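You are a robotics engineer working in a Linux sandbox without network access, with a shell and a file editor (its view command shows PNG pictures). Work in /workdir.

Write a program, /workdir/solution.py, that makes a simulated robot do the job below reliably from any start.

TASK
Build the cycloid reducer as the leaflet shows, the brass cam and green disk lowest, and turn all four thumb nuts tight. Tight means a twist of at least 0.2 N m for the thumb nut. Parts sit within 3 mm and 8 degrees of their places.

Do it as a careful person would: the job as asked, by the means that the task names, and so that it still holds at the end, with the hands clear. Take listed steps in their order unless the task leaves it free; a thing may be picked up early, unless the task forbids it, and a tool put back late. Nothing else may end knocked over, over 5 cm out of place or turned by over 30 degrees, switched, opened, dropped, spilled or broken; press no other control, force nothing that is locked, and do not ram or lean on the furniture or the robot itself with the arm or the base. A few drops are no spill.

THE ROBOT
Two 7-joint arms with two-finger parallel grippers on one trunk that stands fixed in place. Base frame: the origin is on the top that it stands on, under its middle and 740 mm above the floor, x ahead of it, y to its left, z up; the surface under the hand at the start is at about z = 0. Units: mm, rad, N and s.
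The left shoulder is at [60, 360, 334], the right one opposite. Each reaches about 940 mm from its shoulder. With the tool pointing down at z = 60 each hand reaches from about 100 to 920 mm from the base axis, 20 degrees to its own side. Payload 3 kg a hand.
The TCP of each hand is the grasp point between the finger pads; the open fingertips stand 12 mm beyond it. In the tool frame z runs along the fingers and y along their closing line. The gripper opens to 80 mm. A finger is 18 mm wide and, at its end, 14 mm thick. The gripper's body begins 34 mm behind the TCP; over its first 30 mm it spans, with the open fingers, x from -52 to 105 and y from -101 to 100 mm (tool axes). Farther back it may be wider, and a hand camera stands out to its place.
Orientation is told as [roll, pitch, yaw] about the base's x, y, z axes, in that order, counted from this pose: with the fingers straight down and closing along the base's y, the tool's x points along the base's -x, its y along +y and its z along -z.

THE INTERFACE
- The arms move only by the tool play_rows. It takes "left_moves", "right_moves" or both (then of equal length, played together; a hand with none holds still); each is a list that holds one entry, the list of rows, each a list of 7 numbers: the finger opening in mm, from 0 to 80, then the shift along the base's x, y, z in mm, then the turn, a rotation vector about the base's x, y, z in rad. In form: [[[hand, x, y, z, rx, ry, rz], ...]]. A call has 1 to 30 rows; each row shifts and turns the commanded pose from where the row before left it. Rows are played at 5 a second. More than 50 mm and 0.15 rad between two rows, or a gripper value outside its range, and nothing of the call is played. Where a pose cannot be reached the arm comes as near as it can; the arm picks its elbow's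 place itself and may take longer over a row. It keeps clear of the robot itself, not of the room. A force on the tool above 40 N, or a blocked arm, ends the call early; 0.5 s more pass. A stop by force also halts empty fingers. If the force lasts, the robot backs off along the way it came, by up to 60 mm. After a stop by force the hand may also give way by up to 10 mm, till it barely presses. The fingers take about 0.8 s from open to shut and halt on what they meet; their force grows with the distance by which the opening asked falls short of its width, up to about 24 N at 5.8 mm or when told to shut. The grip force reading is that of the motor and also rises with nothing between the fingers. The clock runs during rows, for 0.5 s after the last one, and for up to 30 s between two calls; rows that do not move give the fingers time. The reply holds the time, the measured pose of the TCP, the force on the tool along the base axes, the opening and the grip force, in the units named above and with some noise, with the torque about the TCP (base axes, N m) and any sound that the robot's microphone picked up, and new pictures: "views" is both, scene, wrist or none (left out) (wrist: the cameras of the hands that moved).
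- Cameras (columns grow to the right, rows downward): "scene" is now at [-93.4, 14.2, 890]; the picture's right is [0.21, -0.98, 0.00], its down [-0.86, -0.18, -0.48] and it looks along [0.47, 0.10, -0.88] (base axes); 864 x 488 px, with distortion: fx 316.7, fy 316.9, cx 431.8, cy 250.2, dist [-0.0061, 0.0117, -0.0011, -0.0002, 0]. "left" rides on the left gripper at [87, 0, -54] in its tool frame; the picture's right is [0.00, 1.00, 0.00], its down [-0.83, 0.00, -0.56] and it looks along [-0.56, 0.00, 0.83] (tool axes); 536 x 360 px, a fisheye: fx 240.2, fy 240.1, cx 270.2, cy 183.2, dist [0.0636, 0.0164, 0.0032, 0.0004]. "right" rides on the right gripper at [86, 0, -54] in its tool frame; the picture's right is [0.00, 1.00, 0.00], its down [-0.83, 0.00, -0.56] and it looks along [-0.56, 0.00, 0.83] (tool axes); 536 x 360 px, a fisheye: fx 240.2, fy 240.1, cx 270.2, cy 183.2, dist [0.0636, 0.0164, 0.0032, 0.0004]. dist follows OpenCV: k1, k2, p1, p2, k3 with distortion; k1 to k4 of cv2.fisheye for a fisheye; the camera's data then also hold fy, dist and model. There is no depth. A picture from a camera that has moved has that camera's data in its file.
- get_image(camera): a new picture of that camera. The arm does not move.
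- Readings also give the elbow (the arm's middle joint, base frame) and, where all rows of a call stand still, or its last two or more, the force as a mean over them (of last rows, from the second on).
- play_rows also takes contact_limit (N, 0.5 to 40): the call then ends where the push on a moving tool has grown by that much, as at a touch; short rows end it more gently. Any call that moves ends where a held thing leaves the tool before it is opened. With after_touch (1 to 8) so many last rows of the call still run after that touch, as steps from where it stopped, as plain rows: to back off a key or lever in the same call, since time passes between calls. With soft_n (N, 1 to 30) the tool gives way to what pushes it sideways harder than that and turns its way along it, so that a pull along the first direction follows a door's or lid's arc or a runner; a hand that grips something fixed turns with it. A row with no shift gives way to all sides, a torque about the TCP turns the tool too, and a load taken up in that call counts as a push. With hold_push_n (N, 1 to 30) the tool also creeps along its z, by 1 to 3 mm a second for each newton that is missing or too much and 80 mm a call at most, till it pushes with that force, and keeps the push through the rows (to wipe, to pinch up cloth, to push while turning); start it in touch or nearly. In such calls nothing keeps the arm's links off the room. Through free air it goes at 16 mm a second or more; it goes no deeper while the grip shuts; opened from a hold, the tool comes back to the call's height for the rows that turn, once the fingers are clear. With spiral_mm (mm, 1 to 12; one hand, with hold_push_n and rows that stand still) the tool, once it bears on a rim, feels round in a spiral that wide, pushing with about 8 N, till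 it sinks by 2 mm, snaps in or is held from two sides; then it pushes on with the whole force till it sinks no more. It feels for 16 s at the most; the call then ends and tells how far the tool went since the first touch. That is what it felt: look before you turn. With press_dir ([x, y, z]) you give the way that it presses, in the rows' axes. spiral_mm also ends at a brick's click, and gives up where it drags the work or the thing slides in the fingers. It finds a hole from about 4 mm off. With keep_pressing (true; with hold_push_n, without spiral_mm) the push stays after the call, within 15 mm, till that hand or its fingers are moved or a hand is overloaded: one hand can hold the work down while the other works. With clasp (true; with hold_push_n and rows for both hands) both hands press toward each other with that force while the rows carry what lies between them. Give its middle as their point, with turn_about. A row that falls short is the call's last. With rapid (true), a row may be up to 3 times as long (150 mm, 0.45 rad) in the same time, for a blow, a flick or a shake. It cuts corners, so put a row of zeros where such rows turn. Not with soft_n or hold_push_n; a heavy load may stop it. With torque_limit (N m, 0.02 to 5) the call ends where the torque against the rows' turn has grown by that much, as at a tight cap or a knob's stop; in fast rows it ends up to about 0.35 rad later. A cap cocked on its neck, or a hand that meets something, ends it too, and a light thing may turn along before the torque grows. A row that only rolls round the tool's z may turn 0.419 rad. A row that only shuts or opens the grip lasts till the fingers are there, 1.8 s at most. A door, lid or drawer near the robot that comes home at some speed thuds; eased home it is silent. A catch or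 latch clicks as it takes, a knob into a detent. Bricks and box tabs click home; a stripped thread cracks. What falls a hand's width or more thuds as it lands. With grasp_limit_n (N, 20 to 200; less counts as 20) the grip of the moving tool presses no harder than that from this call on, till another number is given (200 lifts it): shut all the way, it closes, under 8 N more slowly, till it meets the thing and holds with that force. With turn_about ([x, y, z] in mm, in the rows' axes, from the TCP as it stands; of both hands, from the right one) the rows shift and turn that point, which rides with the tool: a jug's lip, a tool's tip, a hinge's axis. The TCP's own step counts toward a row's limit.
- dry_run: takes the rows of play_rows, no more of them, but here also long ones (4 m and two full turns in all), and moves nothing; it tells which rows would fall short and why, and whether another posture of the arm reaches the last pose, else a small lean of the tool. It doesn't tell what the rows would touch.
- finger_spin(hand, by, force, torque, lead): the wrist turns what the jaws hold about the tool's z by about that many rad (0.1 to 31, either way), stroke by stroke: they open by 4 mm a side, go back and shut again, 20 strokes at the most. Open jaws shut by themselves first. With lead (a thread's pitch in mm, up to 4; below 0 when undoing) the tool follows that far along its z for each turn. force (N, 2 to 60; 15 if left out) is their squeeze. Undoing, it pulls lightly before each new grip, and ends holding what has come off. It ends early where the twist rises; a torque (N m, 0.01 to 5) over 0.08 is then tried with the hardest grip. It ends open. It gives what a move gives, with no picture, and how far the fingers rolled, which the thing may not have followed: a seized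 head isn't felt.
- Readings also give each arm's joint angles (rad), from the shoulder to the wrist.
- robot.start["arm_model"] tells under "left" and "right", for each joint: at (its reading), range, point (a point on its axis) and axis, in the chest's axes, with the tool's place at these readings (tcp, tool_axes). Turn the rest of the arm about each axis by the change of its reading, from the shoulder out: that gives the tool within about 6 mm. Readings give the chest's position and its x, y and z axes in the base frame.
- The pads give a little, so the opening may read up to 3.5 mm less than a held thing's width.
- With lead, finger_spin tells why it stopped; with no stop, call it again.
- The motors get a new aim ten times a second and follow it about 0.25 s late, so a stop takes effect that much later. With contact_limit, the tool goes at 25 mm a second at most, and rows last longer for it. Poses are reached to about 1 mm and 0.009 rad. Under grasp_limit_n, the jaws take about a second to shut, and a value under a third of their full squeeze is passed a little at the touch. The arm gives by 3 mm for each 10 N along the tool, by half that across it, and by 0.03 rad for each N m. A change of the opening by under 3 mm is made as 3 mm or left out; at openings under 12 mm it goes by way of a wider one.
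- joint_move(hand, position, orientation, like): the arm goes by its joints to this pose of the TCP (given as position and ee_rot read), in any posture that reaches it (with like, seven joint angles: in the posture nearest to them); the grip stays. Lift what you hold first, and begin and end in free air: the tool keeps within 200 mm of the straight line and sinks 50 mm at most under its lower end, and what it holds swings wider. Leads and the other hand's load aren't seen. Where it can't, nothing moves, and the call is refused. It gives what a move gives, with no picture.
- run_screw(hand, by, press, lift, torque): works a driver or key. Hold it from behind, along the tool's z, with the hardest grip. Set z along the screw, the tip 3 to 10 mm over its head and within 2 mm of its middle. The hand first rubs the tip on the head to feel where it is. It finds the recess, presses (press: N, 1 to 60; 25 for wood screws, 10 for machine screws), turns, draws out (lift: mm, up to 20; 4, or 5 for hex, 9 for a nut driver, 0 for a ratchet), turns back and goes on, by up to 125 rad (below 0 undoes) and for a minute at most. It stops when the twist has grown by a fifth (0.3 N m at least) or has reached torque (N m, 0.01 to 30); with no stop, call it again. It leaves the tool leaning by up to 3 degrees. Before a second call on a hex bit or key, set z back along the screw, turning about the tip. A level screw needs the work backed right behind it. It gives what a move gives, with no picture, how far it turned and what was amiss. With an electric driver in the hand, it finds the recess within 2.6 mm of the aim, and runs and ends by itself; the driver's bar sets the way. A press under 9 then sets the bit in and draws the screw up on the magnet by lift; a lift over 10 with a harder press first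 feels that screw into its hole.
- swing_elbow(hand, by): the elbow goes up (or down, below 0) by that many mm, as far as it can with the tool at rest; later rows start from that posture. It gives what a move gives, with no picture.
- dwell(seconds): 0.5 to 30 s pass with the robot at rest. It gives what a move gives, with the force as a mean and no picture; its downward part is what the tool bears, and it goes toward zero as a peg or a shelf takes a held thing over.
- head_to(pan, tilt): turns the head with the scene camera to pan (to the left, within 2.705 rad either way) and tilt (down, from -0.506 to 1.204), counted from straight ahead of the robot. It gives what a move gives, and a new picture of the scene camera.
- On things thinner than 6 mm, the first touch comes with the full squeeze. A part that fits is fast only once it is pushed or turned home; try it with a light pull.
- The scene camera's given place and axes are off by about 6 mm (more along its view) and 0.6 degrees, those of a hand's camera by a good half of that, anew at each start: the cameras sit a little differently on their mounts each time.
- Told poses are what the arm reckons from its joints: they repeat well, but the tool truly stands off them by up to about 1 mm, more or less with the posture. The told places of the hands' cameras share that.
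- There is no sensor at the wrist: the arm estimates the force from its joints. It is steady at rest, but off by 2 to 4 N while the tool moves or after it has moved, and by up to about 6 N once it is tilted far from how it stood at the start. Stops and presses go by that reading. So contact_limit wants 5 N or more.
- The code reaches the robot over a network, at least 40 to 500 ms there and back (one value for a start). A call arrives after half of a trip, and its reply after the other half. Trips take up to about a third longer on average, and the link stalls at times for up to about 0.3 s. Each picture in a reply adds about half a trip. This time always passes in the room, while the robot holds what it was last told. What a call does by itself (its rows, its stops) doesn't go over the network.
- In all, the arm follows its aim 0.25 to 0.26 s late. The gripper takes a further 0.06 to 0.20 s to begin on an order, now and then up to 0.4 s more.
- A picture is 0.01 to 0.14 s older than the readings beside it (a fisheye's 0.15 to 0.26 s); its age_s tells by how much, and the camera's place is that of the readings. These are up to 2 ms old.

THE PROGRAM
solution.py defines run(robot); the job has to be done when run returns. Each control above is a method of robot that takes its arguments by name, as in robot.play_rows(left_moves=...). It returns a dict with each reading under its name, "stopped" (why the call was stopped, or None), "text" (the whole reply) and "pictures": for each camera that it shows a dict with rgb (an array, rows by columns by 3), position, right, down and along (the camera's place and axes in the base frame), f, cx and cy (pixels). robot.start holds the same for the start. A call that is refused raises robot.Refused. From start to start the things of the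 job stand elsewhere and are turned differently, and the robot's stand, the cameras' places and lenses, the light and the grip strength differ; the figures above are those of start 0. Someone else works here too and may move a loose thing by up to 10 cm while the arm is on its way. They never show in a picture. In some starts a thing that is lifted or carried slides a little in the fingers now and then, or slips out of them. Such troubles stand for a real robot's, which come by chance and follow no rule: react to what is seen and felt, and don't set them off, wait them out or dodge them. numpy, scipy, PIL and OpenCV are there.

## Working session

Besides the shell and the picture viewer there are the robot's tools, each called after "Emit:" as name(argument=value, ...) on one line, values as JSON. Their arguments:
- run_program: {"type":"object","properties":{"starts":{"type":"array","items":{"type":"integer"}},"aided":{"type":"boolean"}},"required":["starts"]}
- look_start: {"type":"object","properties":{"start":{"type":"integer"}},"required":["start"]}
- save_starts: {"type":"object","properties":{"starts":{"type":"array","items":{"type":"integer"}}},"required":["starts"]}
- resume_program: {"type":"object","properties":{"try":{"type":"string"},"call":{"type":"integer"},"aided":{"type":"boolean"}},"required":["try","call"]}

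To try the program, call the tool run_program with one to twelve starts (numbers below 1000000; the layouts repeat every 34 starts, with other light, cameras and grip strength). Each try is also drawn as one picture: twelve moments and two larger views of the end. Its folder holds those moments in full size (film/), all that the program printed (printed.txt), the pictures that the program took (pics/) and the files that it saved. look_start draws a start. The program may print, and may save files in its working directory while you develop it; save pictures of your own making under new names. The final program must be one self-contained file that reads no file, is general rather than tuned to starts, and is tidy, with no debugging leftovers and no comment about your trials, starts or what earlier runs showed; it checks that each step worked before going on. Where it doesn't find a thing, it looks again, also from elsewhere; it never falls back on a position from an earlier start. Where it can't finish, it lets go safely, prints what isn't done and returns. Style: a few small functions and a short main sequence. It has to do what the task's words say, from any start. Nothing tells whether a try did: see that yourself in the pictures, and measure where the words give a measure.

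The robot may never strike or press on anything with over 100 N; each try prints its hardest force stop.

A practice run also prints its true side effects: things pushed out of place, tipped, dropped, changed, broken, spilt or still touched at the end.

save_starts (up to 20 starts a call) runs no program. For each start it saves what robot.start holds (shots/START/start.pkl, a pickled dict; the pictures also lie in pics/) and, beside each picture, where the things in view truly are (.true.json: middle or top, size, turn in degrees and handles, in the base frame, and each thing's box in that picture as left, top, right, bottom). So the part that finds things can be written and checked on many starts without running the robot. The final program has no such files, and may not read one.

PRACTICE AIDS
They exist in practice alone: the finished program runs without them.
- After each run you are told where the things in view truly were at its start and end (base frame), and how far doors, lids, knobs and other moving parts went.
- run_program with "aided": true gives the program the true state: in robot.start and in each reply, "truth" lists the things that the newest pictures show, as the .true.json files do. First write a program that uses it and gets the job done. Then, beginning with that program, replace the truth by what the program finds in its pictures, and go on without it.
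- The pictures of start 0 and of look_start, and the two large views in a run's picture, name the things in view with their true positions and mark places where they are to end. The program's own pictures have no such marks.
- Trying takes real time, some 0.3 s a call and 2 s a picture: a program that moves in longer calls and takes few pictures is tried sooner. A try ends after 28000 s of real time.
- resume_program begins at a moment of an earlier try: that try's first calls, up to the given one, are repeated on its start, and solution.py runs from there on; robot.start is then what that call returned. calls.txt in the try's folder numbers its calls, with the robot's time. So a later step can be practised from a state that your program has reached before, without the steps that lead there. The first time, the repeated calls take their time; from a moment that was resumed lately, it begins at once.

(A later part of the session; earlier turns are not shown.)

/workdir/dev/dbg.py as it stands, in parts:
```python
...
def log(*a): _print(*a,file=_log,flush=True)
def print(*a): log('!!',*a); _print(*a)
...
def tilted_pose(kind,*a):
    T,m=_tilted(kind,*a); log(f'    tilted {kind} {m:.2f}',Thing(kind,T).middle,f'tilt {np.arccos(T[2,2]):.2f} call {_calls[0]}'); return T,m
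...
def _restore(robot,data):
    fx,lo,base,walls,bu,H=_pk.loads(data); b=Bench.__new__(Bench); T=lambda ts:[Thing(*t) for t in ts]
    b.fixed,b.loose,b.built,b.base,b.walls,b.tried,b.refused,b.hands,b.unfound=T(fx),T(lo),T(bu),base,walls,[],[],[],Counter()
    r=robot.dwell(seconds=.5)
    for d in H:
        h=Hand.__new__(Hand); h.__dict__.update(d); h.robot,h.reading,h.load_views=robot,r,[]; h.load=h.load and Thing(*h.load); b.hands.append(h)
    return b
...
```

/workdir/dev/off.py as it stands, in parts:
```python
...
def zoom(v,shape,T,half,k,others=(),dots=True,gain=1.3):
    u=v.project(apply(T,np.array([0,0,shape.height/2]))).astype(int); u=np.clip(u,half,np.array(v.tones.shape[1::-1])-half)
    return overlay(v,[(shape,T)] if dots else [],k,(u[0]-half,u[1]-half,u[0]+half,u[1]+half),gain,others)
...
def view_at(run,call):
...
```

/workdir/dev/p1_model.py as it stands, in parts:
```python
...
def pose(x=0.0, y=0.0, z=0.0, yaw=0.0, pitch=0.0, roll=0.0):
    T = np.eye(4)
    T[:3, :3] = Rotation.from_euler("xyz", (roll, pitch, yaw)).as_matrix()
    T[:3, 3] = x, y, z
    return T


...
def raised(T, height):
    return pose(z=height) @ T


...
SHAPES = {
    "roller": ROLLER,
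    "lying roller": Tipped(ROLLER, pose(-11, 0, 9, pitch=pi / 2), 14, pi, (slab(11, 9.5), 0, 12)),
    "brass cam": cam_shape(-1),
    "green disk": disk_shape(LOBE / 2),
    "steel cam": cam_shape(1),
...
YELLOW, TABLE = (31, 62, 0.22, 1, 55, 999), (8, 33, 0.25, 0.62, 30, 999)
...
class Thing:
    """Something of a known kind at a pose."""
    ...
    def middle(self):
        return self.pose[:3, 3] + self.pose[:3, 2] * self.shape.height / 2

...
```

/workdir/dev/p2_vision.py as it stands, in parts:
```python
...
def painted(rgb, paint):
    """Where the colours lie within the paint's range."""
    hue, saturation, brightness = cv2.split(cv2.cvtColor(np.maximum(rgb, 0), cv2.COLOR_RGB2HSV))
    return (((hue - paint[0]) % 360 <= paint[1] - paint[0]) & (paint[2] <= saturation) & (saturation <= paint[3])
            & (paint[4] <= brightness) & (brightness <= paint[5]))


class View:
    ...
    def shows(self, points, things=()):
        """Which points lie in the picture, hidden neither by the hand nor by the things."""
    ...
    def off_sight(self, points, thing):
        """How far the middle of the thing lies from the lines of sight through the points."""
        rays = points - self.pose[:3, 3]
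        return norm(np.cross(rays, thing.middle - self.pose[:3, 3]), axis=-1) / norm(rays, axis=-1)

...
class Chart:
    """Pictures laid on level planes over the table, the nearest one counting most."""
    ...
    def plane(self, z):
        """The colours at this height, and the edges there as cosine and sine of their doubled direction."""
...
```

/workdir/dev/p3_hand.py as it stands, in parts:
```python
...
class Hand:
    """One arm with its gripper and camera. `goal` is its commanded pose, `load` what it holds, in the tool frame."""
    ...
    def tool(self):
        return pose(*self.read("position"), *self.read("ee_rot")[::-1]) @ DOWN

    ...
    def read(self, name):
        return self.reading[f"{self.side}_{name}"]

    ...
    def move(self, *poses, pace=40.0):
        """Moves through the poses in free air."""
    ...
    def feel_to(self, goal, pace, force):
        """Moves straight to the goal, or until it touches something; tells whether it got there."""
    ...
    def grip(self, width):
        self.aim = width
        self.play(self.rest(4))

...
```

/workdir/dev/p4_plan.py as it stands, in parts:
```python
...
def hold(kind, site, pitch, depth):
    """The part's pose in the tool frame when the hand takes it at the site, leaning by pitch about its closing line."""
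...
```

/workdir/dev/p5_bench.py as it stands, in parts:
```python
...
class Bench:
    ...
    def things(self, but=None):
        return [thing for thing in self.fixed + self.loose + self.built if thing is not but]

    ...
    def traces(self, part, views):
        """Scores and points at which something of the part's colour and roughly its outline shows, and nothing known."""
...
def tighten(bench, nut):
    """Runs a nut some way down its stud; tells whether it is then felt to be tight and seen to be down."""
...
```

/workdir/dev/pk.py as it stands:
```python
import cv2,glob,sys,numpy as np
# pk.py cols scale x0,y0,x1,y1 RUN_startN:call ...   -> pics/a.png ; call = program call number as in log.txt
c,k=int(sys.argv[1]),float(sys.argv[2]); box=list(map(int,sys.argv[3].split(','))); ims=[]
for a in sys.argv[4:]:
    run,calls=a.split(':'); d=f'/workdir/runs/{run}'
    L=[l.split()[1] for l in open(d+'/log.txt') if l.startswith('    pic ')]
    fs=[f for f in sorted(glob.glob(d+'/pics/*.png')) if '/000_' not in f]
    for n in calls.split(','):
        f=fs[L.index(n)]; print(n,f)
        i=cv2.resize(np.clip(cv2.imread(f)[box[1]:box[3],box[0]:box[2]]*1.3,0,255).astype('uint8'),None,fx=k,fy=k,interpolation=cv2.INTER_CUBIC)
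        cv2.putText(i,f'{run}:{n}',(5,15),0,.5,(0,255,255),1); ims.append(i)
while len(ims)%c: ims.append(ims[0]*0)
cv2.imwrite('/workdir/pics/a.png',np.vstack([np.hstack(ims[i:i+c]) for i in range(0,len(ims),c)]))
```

```bash
cd /workdir; cat dev/mkres.py; cat dev/build.sh; cat > /tmp/mk.py <<'E'
import sys
# mk.py statefile -> dev/res.py
open('/workdir/dev/res.py','w').write('\nSTATE=%r\n'%open(sys.argv[1],'rb').read())
E
cp /tmp/mk.py dev/mkstate.py; python3 dev/mkstate.py runs/043_start21/state_0469.pkl; cat > dev/x10.py <<'E'

def show(r,name):
    for t in r.get('truth') or []:
        if name in t['name']: print('   truth',t['name'],t['centre'],'yaw',t.get('yaw'),'tilt',t.get('tilt'),{k:v for k,v in t.items() if k not in ('name','centre','yaw','tilt','box','size','foot_top_z')})
def main(robot):
    show(robot.start,'nut')
    bench=_restore(robot,STATE)
    nut=Thing('nut',pose(252.7,93.1,110)); bench.built.append(nut)
    for k in range(2):
        print('tight',tighten(bench,nut),nut.pose[:3,3])
        for h in bench.hands: show(h.reading,'nut')
E
dev/build.sh dev/dbg.py dev/res.py dev/x10.py
```

```text
# mkres.py RUNDIR CALL -> dev/res.py defining STATE (bytes)
import sys,glob
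f=glob.glob(f'/workdir/runs/{sys.argv[1]}*/state_{int(sys.argv[2]):04d}.pkl')[0]
open('/workdir/dev/res.py','w').write(f"\nSTATE={open(f,'rb').read()!r}\n")
#!/bin/bash
# usage: dev/build.sh [extra files]  -> solution.py
cd /workdir; cat dev/p[0-9]_*.py "$@" > solution.py; python3 -m py_compile solution.py
```

Emit:
resume_program(try="043_start21", call=517, aided=true)

```text
start 21: the program ran to its end; ended at 895 s after 3 calls; force stops 0; side effects: none; picture: runs/044_start21/film.png
truly, at the start (base frame, mm): ring roller middle [436.0, 167.0, 11.0], turned -60.0 degrees; ring roller middle [616.0, -99.0, 11.0], turned 63.0 degrees; ring roller middle [337.0, 31.0, 11.0], turned 167.0 degrees; ring roller middle [513.0, -88.0, 11.0], turned 120.0 degrees; ring roller middle [521.0, 194.0, 11.0], turned -29.0 degrees; ring roller middle [353.0, -302.0, 11.0], turned -161.0 degrees; ring roller middle [369.0, -34.0, 11.0], turned -165.0 degrees; ring roller middle [80.0, -93.0, 11.0], turned -124.0 degrees; brass cam middle [463.0, 225.0, 5.0], turned -35.0 degrees; lobed disk middle [419.0, 550.0, 4.0], turned 44.0 degrees; steel cam middle [227.0, 318.0, 5.0], turned -122.0 degrees; lobed disk middle [207.0, 529.0, 4.0], turned 79.0 degrees; output flange middle [450.0, 92.0, 25.0], turned -97.0 degrees; ball bearing middle [414.0, -113.0, 6.0], turned -114.0 degrees; spider cover middle [452.0, 357.0, 4.0], turned -74.0 degrees; thumb nut middle [247.0, 38.0, 6.0], turned -37.0 degrees
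truly, at the end (base frame, mm): ring roller middle [350.0, 110.0, 89.0], turned -128.0 degrees; ring roller middle [616.0, -99.0, 11.0], turned 63.0 degrees; ring roller middle [254.0, 150.0, 89.0], turned 178.0 degrees; ring roller middle [513.0, -88.0, 11.0], turned 120.0 degrees; ring roller middle [521.0, 194.0, 11.0], turned -29.0 degrees; ring roller middle [353.0, -302.0, 11.0], turned -161.0 degrees; ring roller middle [369.0, -34.0, 11.0], turned -165.0 degrees; ring roller middle [80.0, -93.0, 11.0], turned -124.0 degrees; brass cam middle [310.0, 147.0, 82.0], turned -93.0 degrees; lobed disk middle [309.0, 148.0, 82.0], turned -39.0 degrees; steel cam middle [310.0, 153.0, 91.0], turned -90.0 degrees; lobed disk middle [310.0, 151.0, 91.0], turned -90.0 degrees; output flange middle [310.0, 149.0, 105.0], turned -90.0 degrees; ball bearing middle [310.0, 149.0, 108.0], turned -97.0 degrees; spider cover middle [311.0, 150.0, 107.0], turned -90.0 degrees; thumb nut middle [367.0, 93.0, 123.0], turned 170.0 degrees
   truth thumb nut [367.0, 93.0, 123.0] yaw 170.0 tilt 0 {}
Traceback (most recent call last):
  File "solution.py", line 1640, in run
    try: globals().get('main',_run)(_Robot(robot))
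         ~~~~~~~~~~~~~~~~~~~~~~~~~~^^^^^^^^^^^^^^^
  File "solution.py", line 1660, in main
    print('tight',tighten(bench,nut),nut.pose[:3,3])
                  ~~~~~~~^^^^^^^^^^^
  File "solution.py", line 1592, in g
    log(f'  > {name}',show(*a,**k),f'call {_calls[0]}'); t=_time.process_time(); r=f(*a,**k)
                                                                                   ~^^^^^^^^
  File "solution.py", line 1502, in tighten
    bench.travel(hand, above(hand, strokes[hand][0], 35))
    ~~~~~~~~~~~~^^^^^^^^^^^^^^^^^^^^^^^^^^^^^^^^^^^^^^^^^
  File "solution.py", line 1039, in travel
    self.follow(hand, route)
    ~~~~~~~~~~~^^^^^^^^^^^^^
  File "solution.py", line 1027, in follow
    hand.move(*route[first:first + stage], pace=49)
    ~~~~~~~~~^^^^^^^^^^^^^^^^^^^^^^^^^^^^^^^^^^^^^^
  File "solution.py", line 1614, in g
    try: r=f(h,*a,**k)
           ~^^^^^^^^^^
  File "solution.py", line 674, in move
    raise Failed(f"the {self.side} hand did not get to its place")
<run_path>.Failed: the right hand did not get to its place

calls 3 cpu 2
```

```bash
cd /workdir; cat runs/044_start21/log.txt | cut -c1-220 | head; cat runs/044_start21/calls.txt | tail -5; sed -n 515,523p runs/043_start21/calls.txt; grep -n "pic 46\|pic 47" runs/043_start21/log.txt
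```

```text
!!    truth thumb nut [367.0, 93.0, 123.0] yaw 170.0 tilt 0 {}
  > tighten [ 252.7   93.1  110. ] call 1
    move FAILED <follow r [ 425.1  113.2  149.3] F [ 0.1 -1.8 -1.5] w 37.8 el 9  [0.845, 0.394, 0.072, 2.04, -0.045, 0.709, -2.452]
!! Traceback (most recent call last):
  File "solution.py", line 1640, in run
    try: globals().get('main',_run)(_Robot(robot))
         ~~~~~~~~~~~~~~~~~~~~~~~~~~^^^^^^^^^^^^^^^
  File "solution.py", line 1660, in main
    print('tight',tighten(bench,nut),nut.pose[:3,3])
                  ~~~~~~~^^^^^^^^^^^
516 890.5 s play_rows
517 891.6 s dry_run
518 892.7 s dwell
519 893.3 s dry_run
520 895.3 s play_rows
515 890.0 s play_rows
516 891.0 s play_rows
517 892.0 s dry_run
518 894.1 s play_rows
519 896.2 s play_rows
520 897.4 s play_rows
521 898.5 s play_rows
522 909.6 s dry_run
523 911.7 s play_rows
18:    pic 47 right
375:    pic 463 right
378:    pic 469 right
383:    pic 474 right
384:    pic 479 right
```

```bash
cd /workdir; cat > dev/x10.py <<'E'

def show(r,name):
    for t in r.get('truth') or []:
        if name in t['name']: print('   truth',t['name'],t['centre'],'yaw',t.get('yaw'),'tilt',t.get('tilt'),{k:v for k,v in t.items() if k not in ('name','centre','yaw','tilt','box','size','foot_top_z')})
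_look=Hand.look
def look(h):
    v=_look(h); show(h.reading,'nut'); return v
Hand.look=look
def main(robot):
    bench=_restore(robot,STATE)
    for h in bench.hands: print(h.goal[:3,3],h.tool[:3,3]); h.goal=h.tool
    nut=Thing('nut',pose(252.7,93.1,110)); bench.built.append(nut)
    for k in range(2):
        print('tight',tighten(bench,nut),nut.pose[:3,3])
    h=bench.hands[1]; held=hold('nut',pose(),0,9.5); tool=h.goal.copy(); tool[:3,3]=nut.pose[:3,3]-(tool[:3,:3]@held[:3,3])
    h.feel_to(tool,6,10); h.grip(0); print('lift',h.feel_to(raised(tool,25),3,10),h.width,h.read('contact_force'))
    h.move(raised(h.goal,60)); h.move(pose(0,-200)@h.goal); h.look()
E
dev/build.sh dev/dbg.py dev/res.py dev/x10.py
```

```text
(no output)
```

Emit:
resume_program(try="043_start21", call=517, aided=true)

```text
start 21: the program ran to its end; ended at 998 s after 26 calls; force stops 1, the hardest at 40 N; side effects: none; picture: runs/045_start21/film.png
truly, at the start (base frame, mm): ring roller middle [436.0, 167.0, 11.0], turned -60.0 degrees; ring roller middle [616.0, -99.0, 11.0], turned 63.0 degrees; ring roller middle [337.0, 31.0, 11.0], turned 167.0 degrees; ring roller middle [513.0, -88.0, 11.0], turned 120.0 degrees; ring roller middle [521.0, 194.0, 11.0], turned -29.0 degrees; ring roller middle [353.0, -302.0, 11.0], turned -161.0 degrees; ring roller middle [369.0, -34.0, 11.0], turned -165.0 degrees; ring roller middle [80.0, -93.0, 11.0], turned -124.0 degrees; brass cam middle [463.0, 225.0, 5.0], turned -35.0 degrees; lobed disk middle [419.0, 550.0, 4.0], turned 44.0 degrees; steel cam middle [227.0, 318.0, 5.0], turned -122.0 degrees; lobed disk middle [207.0, 529.0, 4.0], turned 79.0 degrees; output flange middle [450.0, 92.0, 25.0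], turned -97.0 degrees; ball bearing middle [414.0, -113.0, 6.0], turned -114.0 degrees; spider cover middle [452.0, 357.0, 4.0], turned -74.0 degrees; thumb nut middle [247.0, 38.0, 6.0], turned -37.0 degrees
truly, at the end (base frame, mm): ring roller middle [350.0, 110.0, 89.0], turned -128.0 degrees; ring roller middle [616.0, -99.0, 11.0], turned 63.0 degrees; ring roller middle [254.0, 150.0, 89.0], turned 178.0 degrees; ring roller middle [521.0, 194.0, 11.0], turned -29.0 degrees; ring roller middle [353.0, -302.0, 11.0], turned -161.0 degrees; ring roller middle [369.0, -34.0, 11.0], turned -165.0 degrees; ring roller middle [80.0, -93.0, 11.0], turned -124.0 degrees; lobed disk middle [309.0, 148.0, 82.0], turned -39.0 degrees; lobed disk middle [310.0, 151.0, 91.0], turned -90.0 degrees; output flange middle [310.0, 149.0, 105.0], turned -90.0 degrees; ball bearing middle [310.0, 149.0, 108.0], turned -97.0 degrees; spider cover middle [311.0, 150.0, 107.0], turned -90.0 degrees; thumb nut middle [367.0, 93.0, 123.0], turned 170.0 degrees; thumb nut middle [262.0, -272.0, 6.0], turned -129.0 degrees; thumb nut middle [332.0, 172.0, 124.0], turned -49.0 degrees; peg board middle [280.0, -100.0, 8.0], turned -90.0 degrees
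[ 500.  360.  560.] [ 500.3  359.8  558.9]
[ 247.7   91.6  192.6] [ 421.1  111.5  176.1]
   truth thumb nut [367.0, 93.0, 123.0] yaw 170.0 tilt 0 {}
   truth thumb nut [447.0, -229.0, 6.0] yaw 71.0 tilt 0 {}
   truth thumb nut [262.0, -272.0, 6.0] yaw -129.0 tilt 0 {}
   truth thumb nut [367.0, 93.0, 123.0] yaw 170.0 tilt 0 {}
   truth thumb nut [447.0, -229.0, 6.0] yaw 71.0 tilt 0 {}
   truth thumb nut [262.0, -272.0, 6.0] yaw -129.0 tilt 0 {}
tight False [ 253.    93.   109.5]
   truth thumb nut [367.0, 93.0, 123.0] yaw 170.0 tilt 0 {}
   truth thumb nut [447.0, -229.0, 6.0] yaw 71.0 tilt 0 {}
   truth thumb nut [262.0, -272.0, 6.0] yaw -129.0 tilt 0 {}
   truth thumb nut [367.0, 93.0, 123.0] yaw 170.0 tilt 0 {}
   truth thumb nut [447.0, -229.0, 6.0] yaw 71.0 tilt 0 {}
   truth thumb nut [262.0, -272.0, 6.0] yaw -129.0 tilt 0 {}
tight False [ 252.7   92.9  110.7]
lift False 5.5 [1.4, -1.8, 0.9]
Traceback (most recent call last):
  File "solution.py", line 1640, in run
    try: globals().get('main',_run)(_Robot(robot))
         ~~~~~~~~~~~~~~~~~~~~~~~~~~^^^^^^^^^^^^^^^
  File "solution.py", line 1667, in main
    h.move(raised(h.goal,60)); h.move(pose(0,-200)@h.goal); h.look()
    ~~~~~~^^^^^^^^^^^^^^^^^^^
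  File "solution.py", line 1614, in g
    try: r=f(h,*a,**k)
           ~^^^^^^^^^^
  File "solution.py", line 674, in move
    raise Failed(f"the {self.side} hand did not get to its place")
<run_path>.Failed: the right hand did not get to its place

calls 26 cpu 2
```

```bash
cd /workdir; cat runs/045_start21/log.txt | grep -v truth | cut -c1-260 | head -40; ls runs/045_start21/pics | grep png
```

```text
!! [ 500.  360.  560.] [ 500.3  359.8  558.9]
!! [ 247.7   91.6  192.6] [ 421.1  111.5  176.1]
  > tighten [ 252.7   93.1  110. ] call 1
    pic 5 right
    fit locate_nut nut 0.25 [ 0.  -0.  -0.2 -0.  -0.  -1.2] at [ 252.7   93.1  108.8]
    feel_to [ 0.3  0.4  0.1  0.   0.   0.1] r [ 253.    93.5  124.9] F [ 0.8  1.   0.9] w 37.8 el 6 
    spin (np.float64(6.0), 0.25) rolled 6.004 twist -0.01 r [ 252.9   93.3  125.3] F [ 1.5 -1.1 -1. ] w 12.5 el 6 
    spin (0.5, 0.22000000000000003) rolled 0.506 twist -0.51 r [ 253.    93.5  126.3] F [ 0.7 -1.  -1.6] w 12.5 el 2 
    pic 12 right
    fit locate_nut nut 0.42 [ 0.2 -0.2 -0.2  0.   0.   2.1] at [ 253.    93.   109.5]
!! tight False [ 253.    93.   109.5]
  > tighten [ 253.    93.   109.5] call 12
    pic 15 right
    fit locate_nut nut 0.22 [-0.1 -0.  -0.2 -0.   0.   0.3] at [ 252.9   92.9  108.8]
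    feel_to [ 0.3 -0.7  0.5 -0.1 -0.  -0.1] r [ 253.2   92.2  125.3] F [ 1.2  0.5  1. ] w 39.4 el 4 
    spin (np.float64(6.0), 0.25) rolled 6.004 twist -0.03 r [ 251.9   93.3  126.1] F [ 1.1 -1.3 -1. ] w 12.5 el 23 
    spin (0.5, 0.22000000000000003) rolled 0.506 twist -0.52 r [ 252.4   93.7  126.2] F [ 0.9 -0.6 -0.7] w 12.5 el 24 
    pic 22 right
    fit locate_nut nut 0.41 [-0.2 -0.   0.2 -0.  -0.  -0.5] at [ 252.7   92.9  110.7]
!! tight False [ 252.7   92.9  110.7]
    feel_to [-0.5  0.2  0.1  0.   0.   0. ] r [ 252.2   93.1  125.3] F [-0.1 -1.3  1.3] w 39.4 el 25 
    grip  r [ 253.1   93.2  125.4] F [ 4.1 -2.6  1.1] w 5.5 el 24 
    feel_to [  0.4   0.3 -24.8   0.    0.    0. ] r [ 253.1   93.2  125.4] F [ 1.4 -1.8  0.9] w 5.5 el 24 l changed by as much as was asked; the commanded pose now lies on the row's line, as far along as the tool got
!! lift False 5.5 [1.4, -1.8, 0.9]
    move FAILED <main r [ 253.1   93.2  125.4] F [ 2.4 -0.7  1. ] w 5.5 el 24 ol passed its limit at 40 N (the readings are from after the stop); the commanded pose is now the measured one [0.806, 0.218, 0.346, 2.424, -0.148, 0.515, -0.155]
!! Traceback (most recent call last):
  File "solution.py", line 1640, in run
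    try: globals().get('main',_run)(_Robot(robot))
         ~~~~~~~~~~~~~~~~~~~~~~~~~~^^^^^^^^^^^^^^^
  File "solution.py", line 1667, in main
    h.move(raised(h.goal,60)); h.move(pose(0,-200)@h.goal); h.look()
    ~~~~~~^^^^^^^^^^^^^^^^^^^
  File "solution.py", line 1614, in g
    try: r=f(h,*a,**k)
           ~^^^^^^^^^^
  File "solution.py", line 674, in move
    raise Failed(f"the {self.side} hand did not get to its place")
<run_path>.Failed: the right hand did not get to its place

574_right.png
582_right.png
585_right.png
592_right.png
```

View /workdir/runs/045_start21/film.png

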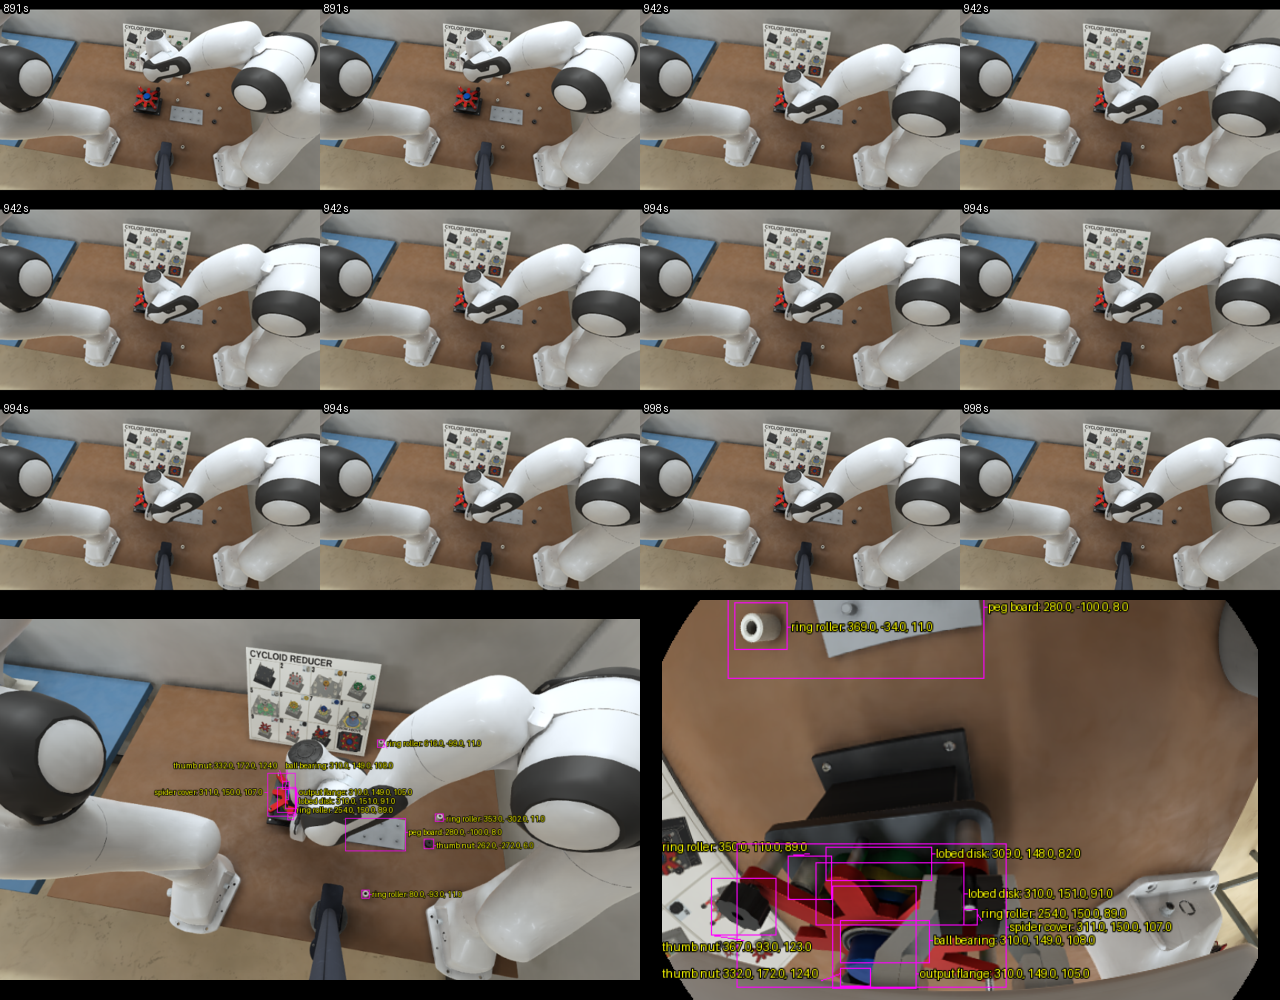

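```bash
cd /workdir; for d in runs/0{37,39,40,41,43}_start*; do awk -v d=$(basename $d) '/> grasp/{p=$4" "$5; n++} /slipped out/{s=s" ["p" z="z"]"} /FAILED/{match($0,/\[[^]]*\]/); split(substr($0,RSTART+1,RLENGTH-2),a," "); z=a[3]} END{print d, n" grasps", s}' $d/log.txt; done; grep -h "tilt [12]\.\|tilt 3\." runs/043*/log.txt | grep "grasp\|put_aside" | cut -c1-170
```

```text
037_start0 16 grasps 
037_start1 19 grasps 
037_start10 13 grasps 
037_start13 4 grasps 
037_start18 11 grasps 
037_start25 22 grasps 
037_start4 20 grasps 
037_start8 28 grasps 
039_start15 21 grasps 
039_start2 9 grasps  [roller [ z=107.1] [lying roller z=45.]
039_start20 21 grasps 
039_start3 11 grasps 
039_start34  grasps 
039_start35 17 grasps 
039_start44 9 grasps 
039_start5 24 grasps 
039_start59 36 grasps 
039_start6 22 grasps 
039_start7  grasps 
040_start14 21 grasps  [cover [466.6 z=48.2]
040_start2 9 grasps  [roller [ z=88.9]
040_start20 30 grasps  [roller [ z=60.7]
040_start3 23 grasps 
040_start33 15 grasps  [flange [ z=177.1]
040_start34 11 grasps  [green disk z=87.1]
040_start35 21 grasps 
040_start44 22 grasps 
040_start7 9 grasps 
040_start9 20 grasps  [roller [147.3 z=121.]
041_start11 22 grasps 
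041_start12 25 grasps  [steel cam z=145.4] [bearing [ z=92.9]
041_start13 26 grasps 
041_start16 22 grasps  [brass cam z=51.8] [green disk z=92.7]
041_start17 20 grasps 
041_start2 19 grasps  [cover [ z=49.1]
041_start20 25 grasps  [steel cam z=128.9] [yellow disk z=51.8] [yellow disk z=166.3]
041_start33 22 grasps  [flange [ z=78.3]
041_start34 15 grasps  [yellow disk z=66.9] [flange [ z=191.8]
041_start7 21 grasps 
043_start19 10 grasps 
043_start2 10 grasps  [cover [ z=20.5] [cover [ z=197.7]
043_start21 16 grasps 
043_start22 11 grasps 
043_start23 5 grasps 
043_start24 18 grasps  [yellow disk z=96.3]
043_start26 10 grasps 
043_start27 8 grasps  [roller [312.1 z=55.2] [steel cam z=109.7]
043_start32 21 grasps 
043_start34 7 grasps 
  > put_aside tilt 1.57 call 298
```

```bash
cd /workdir; python3 dev/pk.py 3 1 0,0,536,360 043_start27:271,276 043_start22:349,352 043_start19:225,234 2>&1 | tail -2; grep "pic " runs/043_start19/log.txt | awk '$2>220 && $2<245' | tr '\n' ' '
```

```text
225 /workdir/runs/043_start19/pics/261_right.png
234 /workdir/runs/043_start19/pics/271_right.png
    pic 222 right     pic 225 right     pic 228 right     pic 231 right     pic 234 right     pic 238 right     pic 241 right 
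```

View /workdir/pics/a.png

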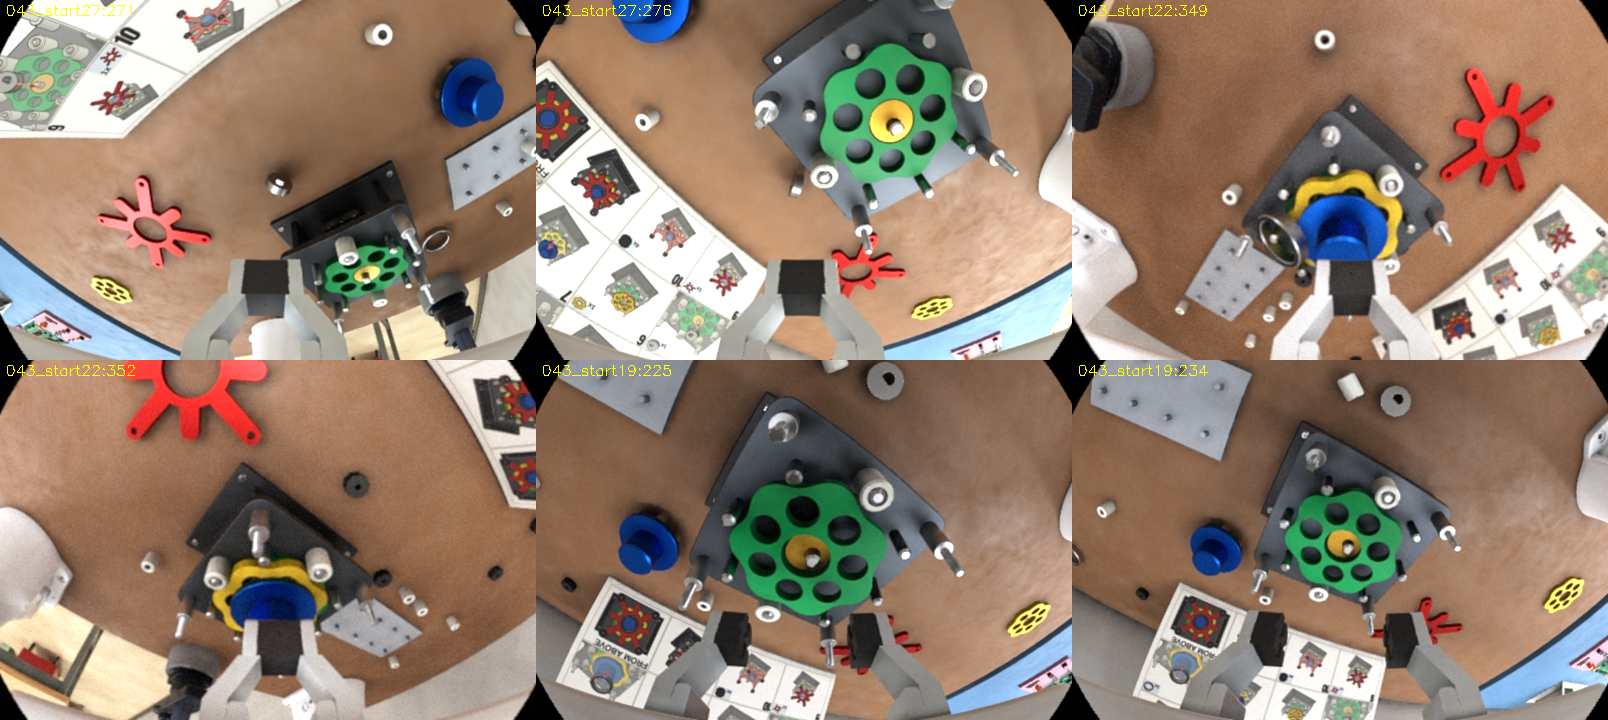

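```bash
cd /workdir/dev; cat t_hunt.py | head -40; cat > t_odd.py <<'E'
exec(open('/workdir/dev/off.py').read())
def chart_of(run,calls):
    V=[view_at(run,c) for c in calls]; B=V[0][0]
    return B,[mk for _,mk in V]
B,V=chart_of('043_start27',(271,276))
ch=Chart(V,B.things(),2); col,c,s=ch.plane(12)
seen=col.max(2)>-6
odd=~painted(col,TABLE)&seen
ed=np.hypot(c,s)
im=np.hstack([np.clip(col*1.3,0,255)[:,:,::-1],np.dstack([odd*255]*3),np.dstack([ed*255]*3)]).astype('uint8')
print(im.shape,col.min(),ch.xs[[0,-1]],ch.ys[[0,-1]])
cv2.imwrite('/workdir/pics/a.png',im)
E
python3 t_odd.py
```

```text
from off import *
CASES=[('041_start34','flange',(492,497),(500,504,508)),('040_start33','flange',(464,467),(464,467,470,473)),('040_start34','green disk',(373,376),(373,376))]
rng=np.random.default_rng(1)
for run,part,far,near in CASES:
    B=view_at(run,far[0])[0]; F=[view_at(run,c)[1] for c in far]; V=[view_at(run,c)[1] for c in near]
    B.loose=[t for t in B.loose if t.part!=part]
    tr=sorted(B.traces(part,F),key=lambda t:-t[0]); print(run,[(round(s,2),p.round()) for s,p in tr[:5]])
    th=Thing(part,pose(*tr[0][1])); V=[v for v in V if v.share(th,B.things())>.5]
    for k in range(4):
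        spot=tr[0][1]+rng.normal(0,6,3)*(k>0); t=time.time()
        R=[tilted_pose(part,spot,tilt,V,B.things()) for tilt in TILTS.get(part,(0,.25,.5,pi/2))]
        T,m=max(R,key=lambda r:r[1]); print(len(V),spot,[round(float(r[1]),2) for r in R],Thing(part,T).middle,np.arccos(T[2,2]).round(2),round(time.time()-t))
(470, 1545, 3) -8.0 [-90. 848.] [-475.16  552.84]
```

View /workdir/pics/a.png

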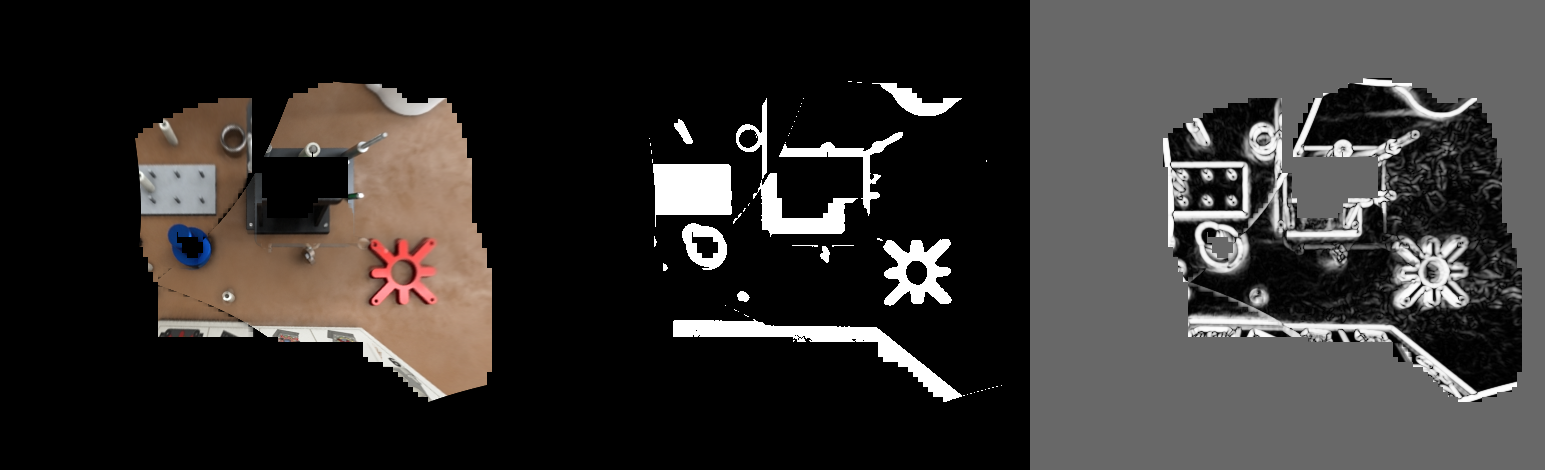

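```bash
cd /workdir/dev; cat > t_odd.py <<'E'
exec(open('/workdir/dev/off.py').read())
def strays(self,part,view):
    chart=Chart([view],[],2)
    patches,count=label(maximum_filter(~painted(chart.plane(9)[0],TABLE),3))
    out=[]
    for k in range(1,count+1):
        i,j=np.nonzero(patches==k)
        spot=np.array([chart.xs[i].mean(),chart.ys[j].mean(),9]); size=np.sqrt(len(i))/SHAPES[part].radius
        if .5<size<2.5 and view.shows(spot[None],self.things())[0] and all(view.off_sight(spot,o)>o.shape.radius for o in self.loose):
            out.append((round(size,2),spot.round()))
    return out
import re
for run,part,a,b in [('043_start27','steel cam',268,560),('043_start22','bearing',346,560),('041_start34','flange',490,498),('040_start33','flange',462,468),('040_start34','green disk',372,377)]:
    calls=[int(l.split()[1]) for l in open(f'/workdir/runs/{run}/log.txt') if l.startswith('    pic ')]
    print(run)
    for c in calls:
        if a<=c<=b:
            B,v=view_at(run,c); B.loose=[t for t in B.loose if t.part!=part]; r=strays(B,part,v)
            if r: print('  ',c,r)
E
time python3 t_odd.py | cut -c1-220
```

```text
043_start27
   271 [(np.float64(0.81), array([414., 145.,   9.]))]
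   276 [(np.float64(0.72), array([427., 146.,   9.]))]
   301 [(np.float64(0.8), array([415., 125.,   9.]))]
   323 [(np.float64(0.72), array([420., 132.,   9.]))]
   327 [(np.float64(0.69), array([427., 133.,   9.]))]
   330 [(np.float64(0.72), array([413., 132.,   9.]))]
   333 [(np.float64(0.69), array([431., 125.,   9.]))]
   339 [(np.float64(0.76), array([430., 124.,   9.]))]
   355 [(np.float64(0.76), array([416., 146.,   9.]))]
   362 [(np.float64(0.87), array([410., 145.,   9.]))]
   386 [(np.float64(0.67), array([432., 116.,   9.]))]
   411 [(np.float64(0.64), array([438., 114.,   9.]))]
   556 [(np.float64(0.51), array([195., 315.,   9.])), (np.float64(0.72), array([217., 300.,   9.]))]
043_start22
   352 [(np.float64(0.9), array([ 367., -190.,    9.]))]
   358 [(np.float64(0.92), array([ 365., -191.,    9.]))]
   367 [(np.float64(0.92), array([ 370., -190.,    9.]))]
   433 [(np.float64(0.7), array([ -75., -129.,    9.]))]
   528 [(np.float64(0.79), array([ -68., -494.,    9.]))]
   541 [(np.float64(0.76), array([ 408., -615.,    9.])), (np.float64(0.75), array([ 545., -633.,    9.]))]
041_start34
   492 [(np.float64(1.99), array([285., -98.,   9.])), (np.float64(0.98), array([440.,  35.,   9.]))]
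   497 [(np.float64(1.2), array([474.,  40.,   9.]))]
040_start33
040_start34
real	0m5.295s
user	0m5.335s
sys	0m0.339s
```

```bash
cd /workdir/dev; cat > t_odd2.py <<'E'
exec(open('/workdir/dev/off.py').read())
for run,part,far in [('043_start27','steel cam',(271,276)),('043_start22','bearing',(349,352)),('041_start34','flange',(492,497)),('040_start33','flange',(464,467)),('040_start34','green disk',(373,376))]:
    B=view_at(run,far[0])[0]; F=[view_at(run,c)[1] for c in far]; B.loose=[t for t in B.loose if t.part!=part]
    tr=sorted(B.traces(part,F),key=lambda t:-t[0]); print(run,[(round(float(s),2),p.round()) for s,p in tr[:6]])
B=view_at('043_start27',271)[0]
for calls in [(271,276,301),(323,327,330),(333,339,355)]:
    V=[view_at('043_start27',c)[1] for c in calls]
    R=[tilted_pose('steel cam',np.array([418,143,9.]),tilt,V,B.things()) for tilt in (0.1,.5,1,1.5)]
    print([(round(float(m),2),Thing('steel cam',T).middle.round(),T[:3,2]) for T,m in R])
T=max(R,key=lambda r:r[1])[0]
cv2.imwrite('/workdir/pics/a.png',np.vstack([np.hstack([zoom(view_at('043_start27',c)[1],SHAPES['steel cam'],T,25,6,dots=d) for c in (271,276,301,323,355)]) for d in (0,1)]))
E
time python3 t_odd2.py | cut -c1-420
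```

```text
043_start27 [(1.19, array([210., 147.,  10.])), (0.79, array([580., 133.,  10.])), (0.78, array([580., 161.,  10.])), (0.78, array([ 292., -175.,   10.])), (0.76, array([ 260., -117.,   10.])), (0.74, array([580., 187.,  10.]))]
043_start22 [(0.83, array([126., 367.,  11.])), (0.82, array([ 100., -295.,   11.])), (0.81, array([ 114., -319.,   11.])), (0.8, array([38., 17., 11.])), (0.79, array([24., 31., 11.])), (0.79, array([336.,  87.,  11.]))]
041_start34 [(0.52, array([448.,  27.,  30.]))]
040_start33 [(0.63, array([468.,  24.,  30.])), (0.28, array([446.,  40.,  30.]))]
040_start34 [(1.28, array([394., 436.,  10.])), (0.24, array([420., 434.,  10.])), (0.23, array([392., 462.,  10.]))]
[(0.4, array([421., 141.,  15.]), array([-0.12,  0.6 ,  0.79])), (0.42, array([421., 141.,  15.]), array([-0.12,  0.64,  0.76])), (0.42, array([419., 141.,  12.]), array([ 0.53, -0.78,  0.33])), (0.79, array([423., 138.,  16.]), array([-0.56,  0.83,  0.01]))]
[(0.26, array([420., 139.,  15.]), array([0.19, 0.29, 0.94])), (0.44, array([422., 137.,  13.]), array([ 0.3 , -0.62,  0.73])), (0.45, array([423., 136.,  14.]), array([ 0.45, -0.61,  0.65])), (0.73, array([422., 137.,  17.]), array([-0.56,  0.83, -0.02]))]
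[(0.64, array([422., 136.,  13.]), array([-0.06,  0.11,  0.99])), (0.55, array([422., 136.,  14.]), array([ 0.47, -0.61,  0.64])), (0.44, array([425., 131.,  21.]), array([ 0.45, -0.63,  0.63])), (0.76, array([422., 136.,  15.]), array([-0.53,  0.85, -0.01]))]
real	0m37.682s
user	0m37.819s
sys	0m0.183s
```

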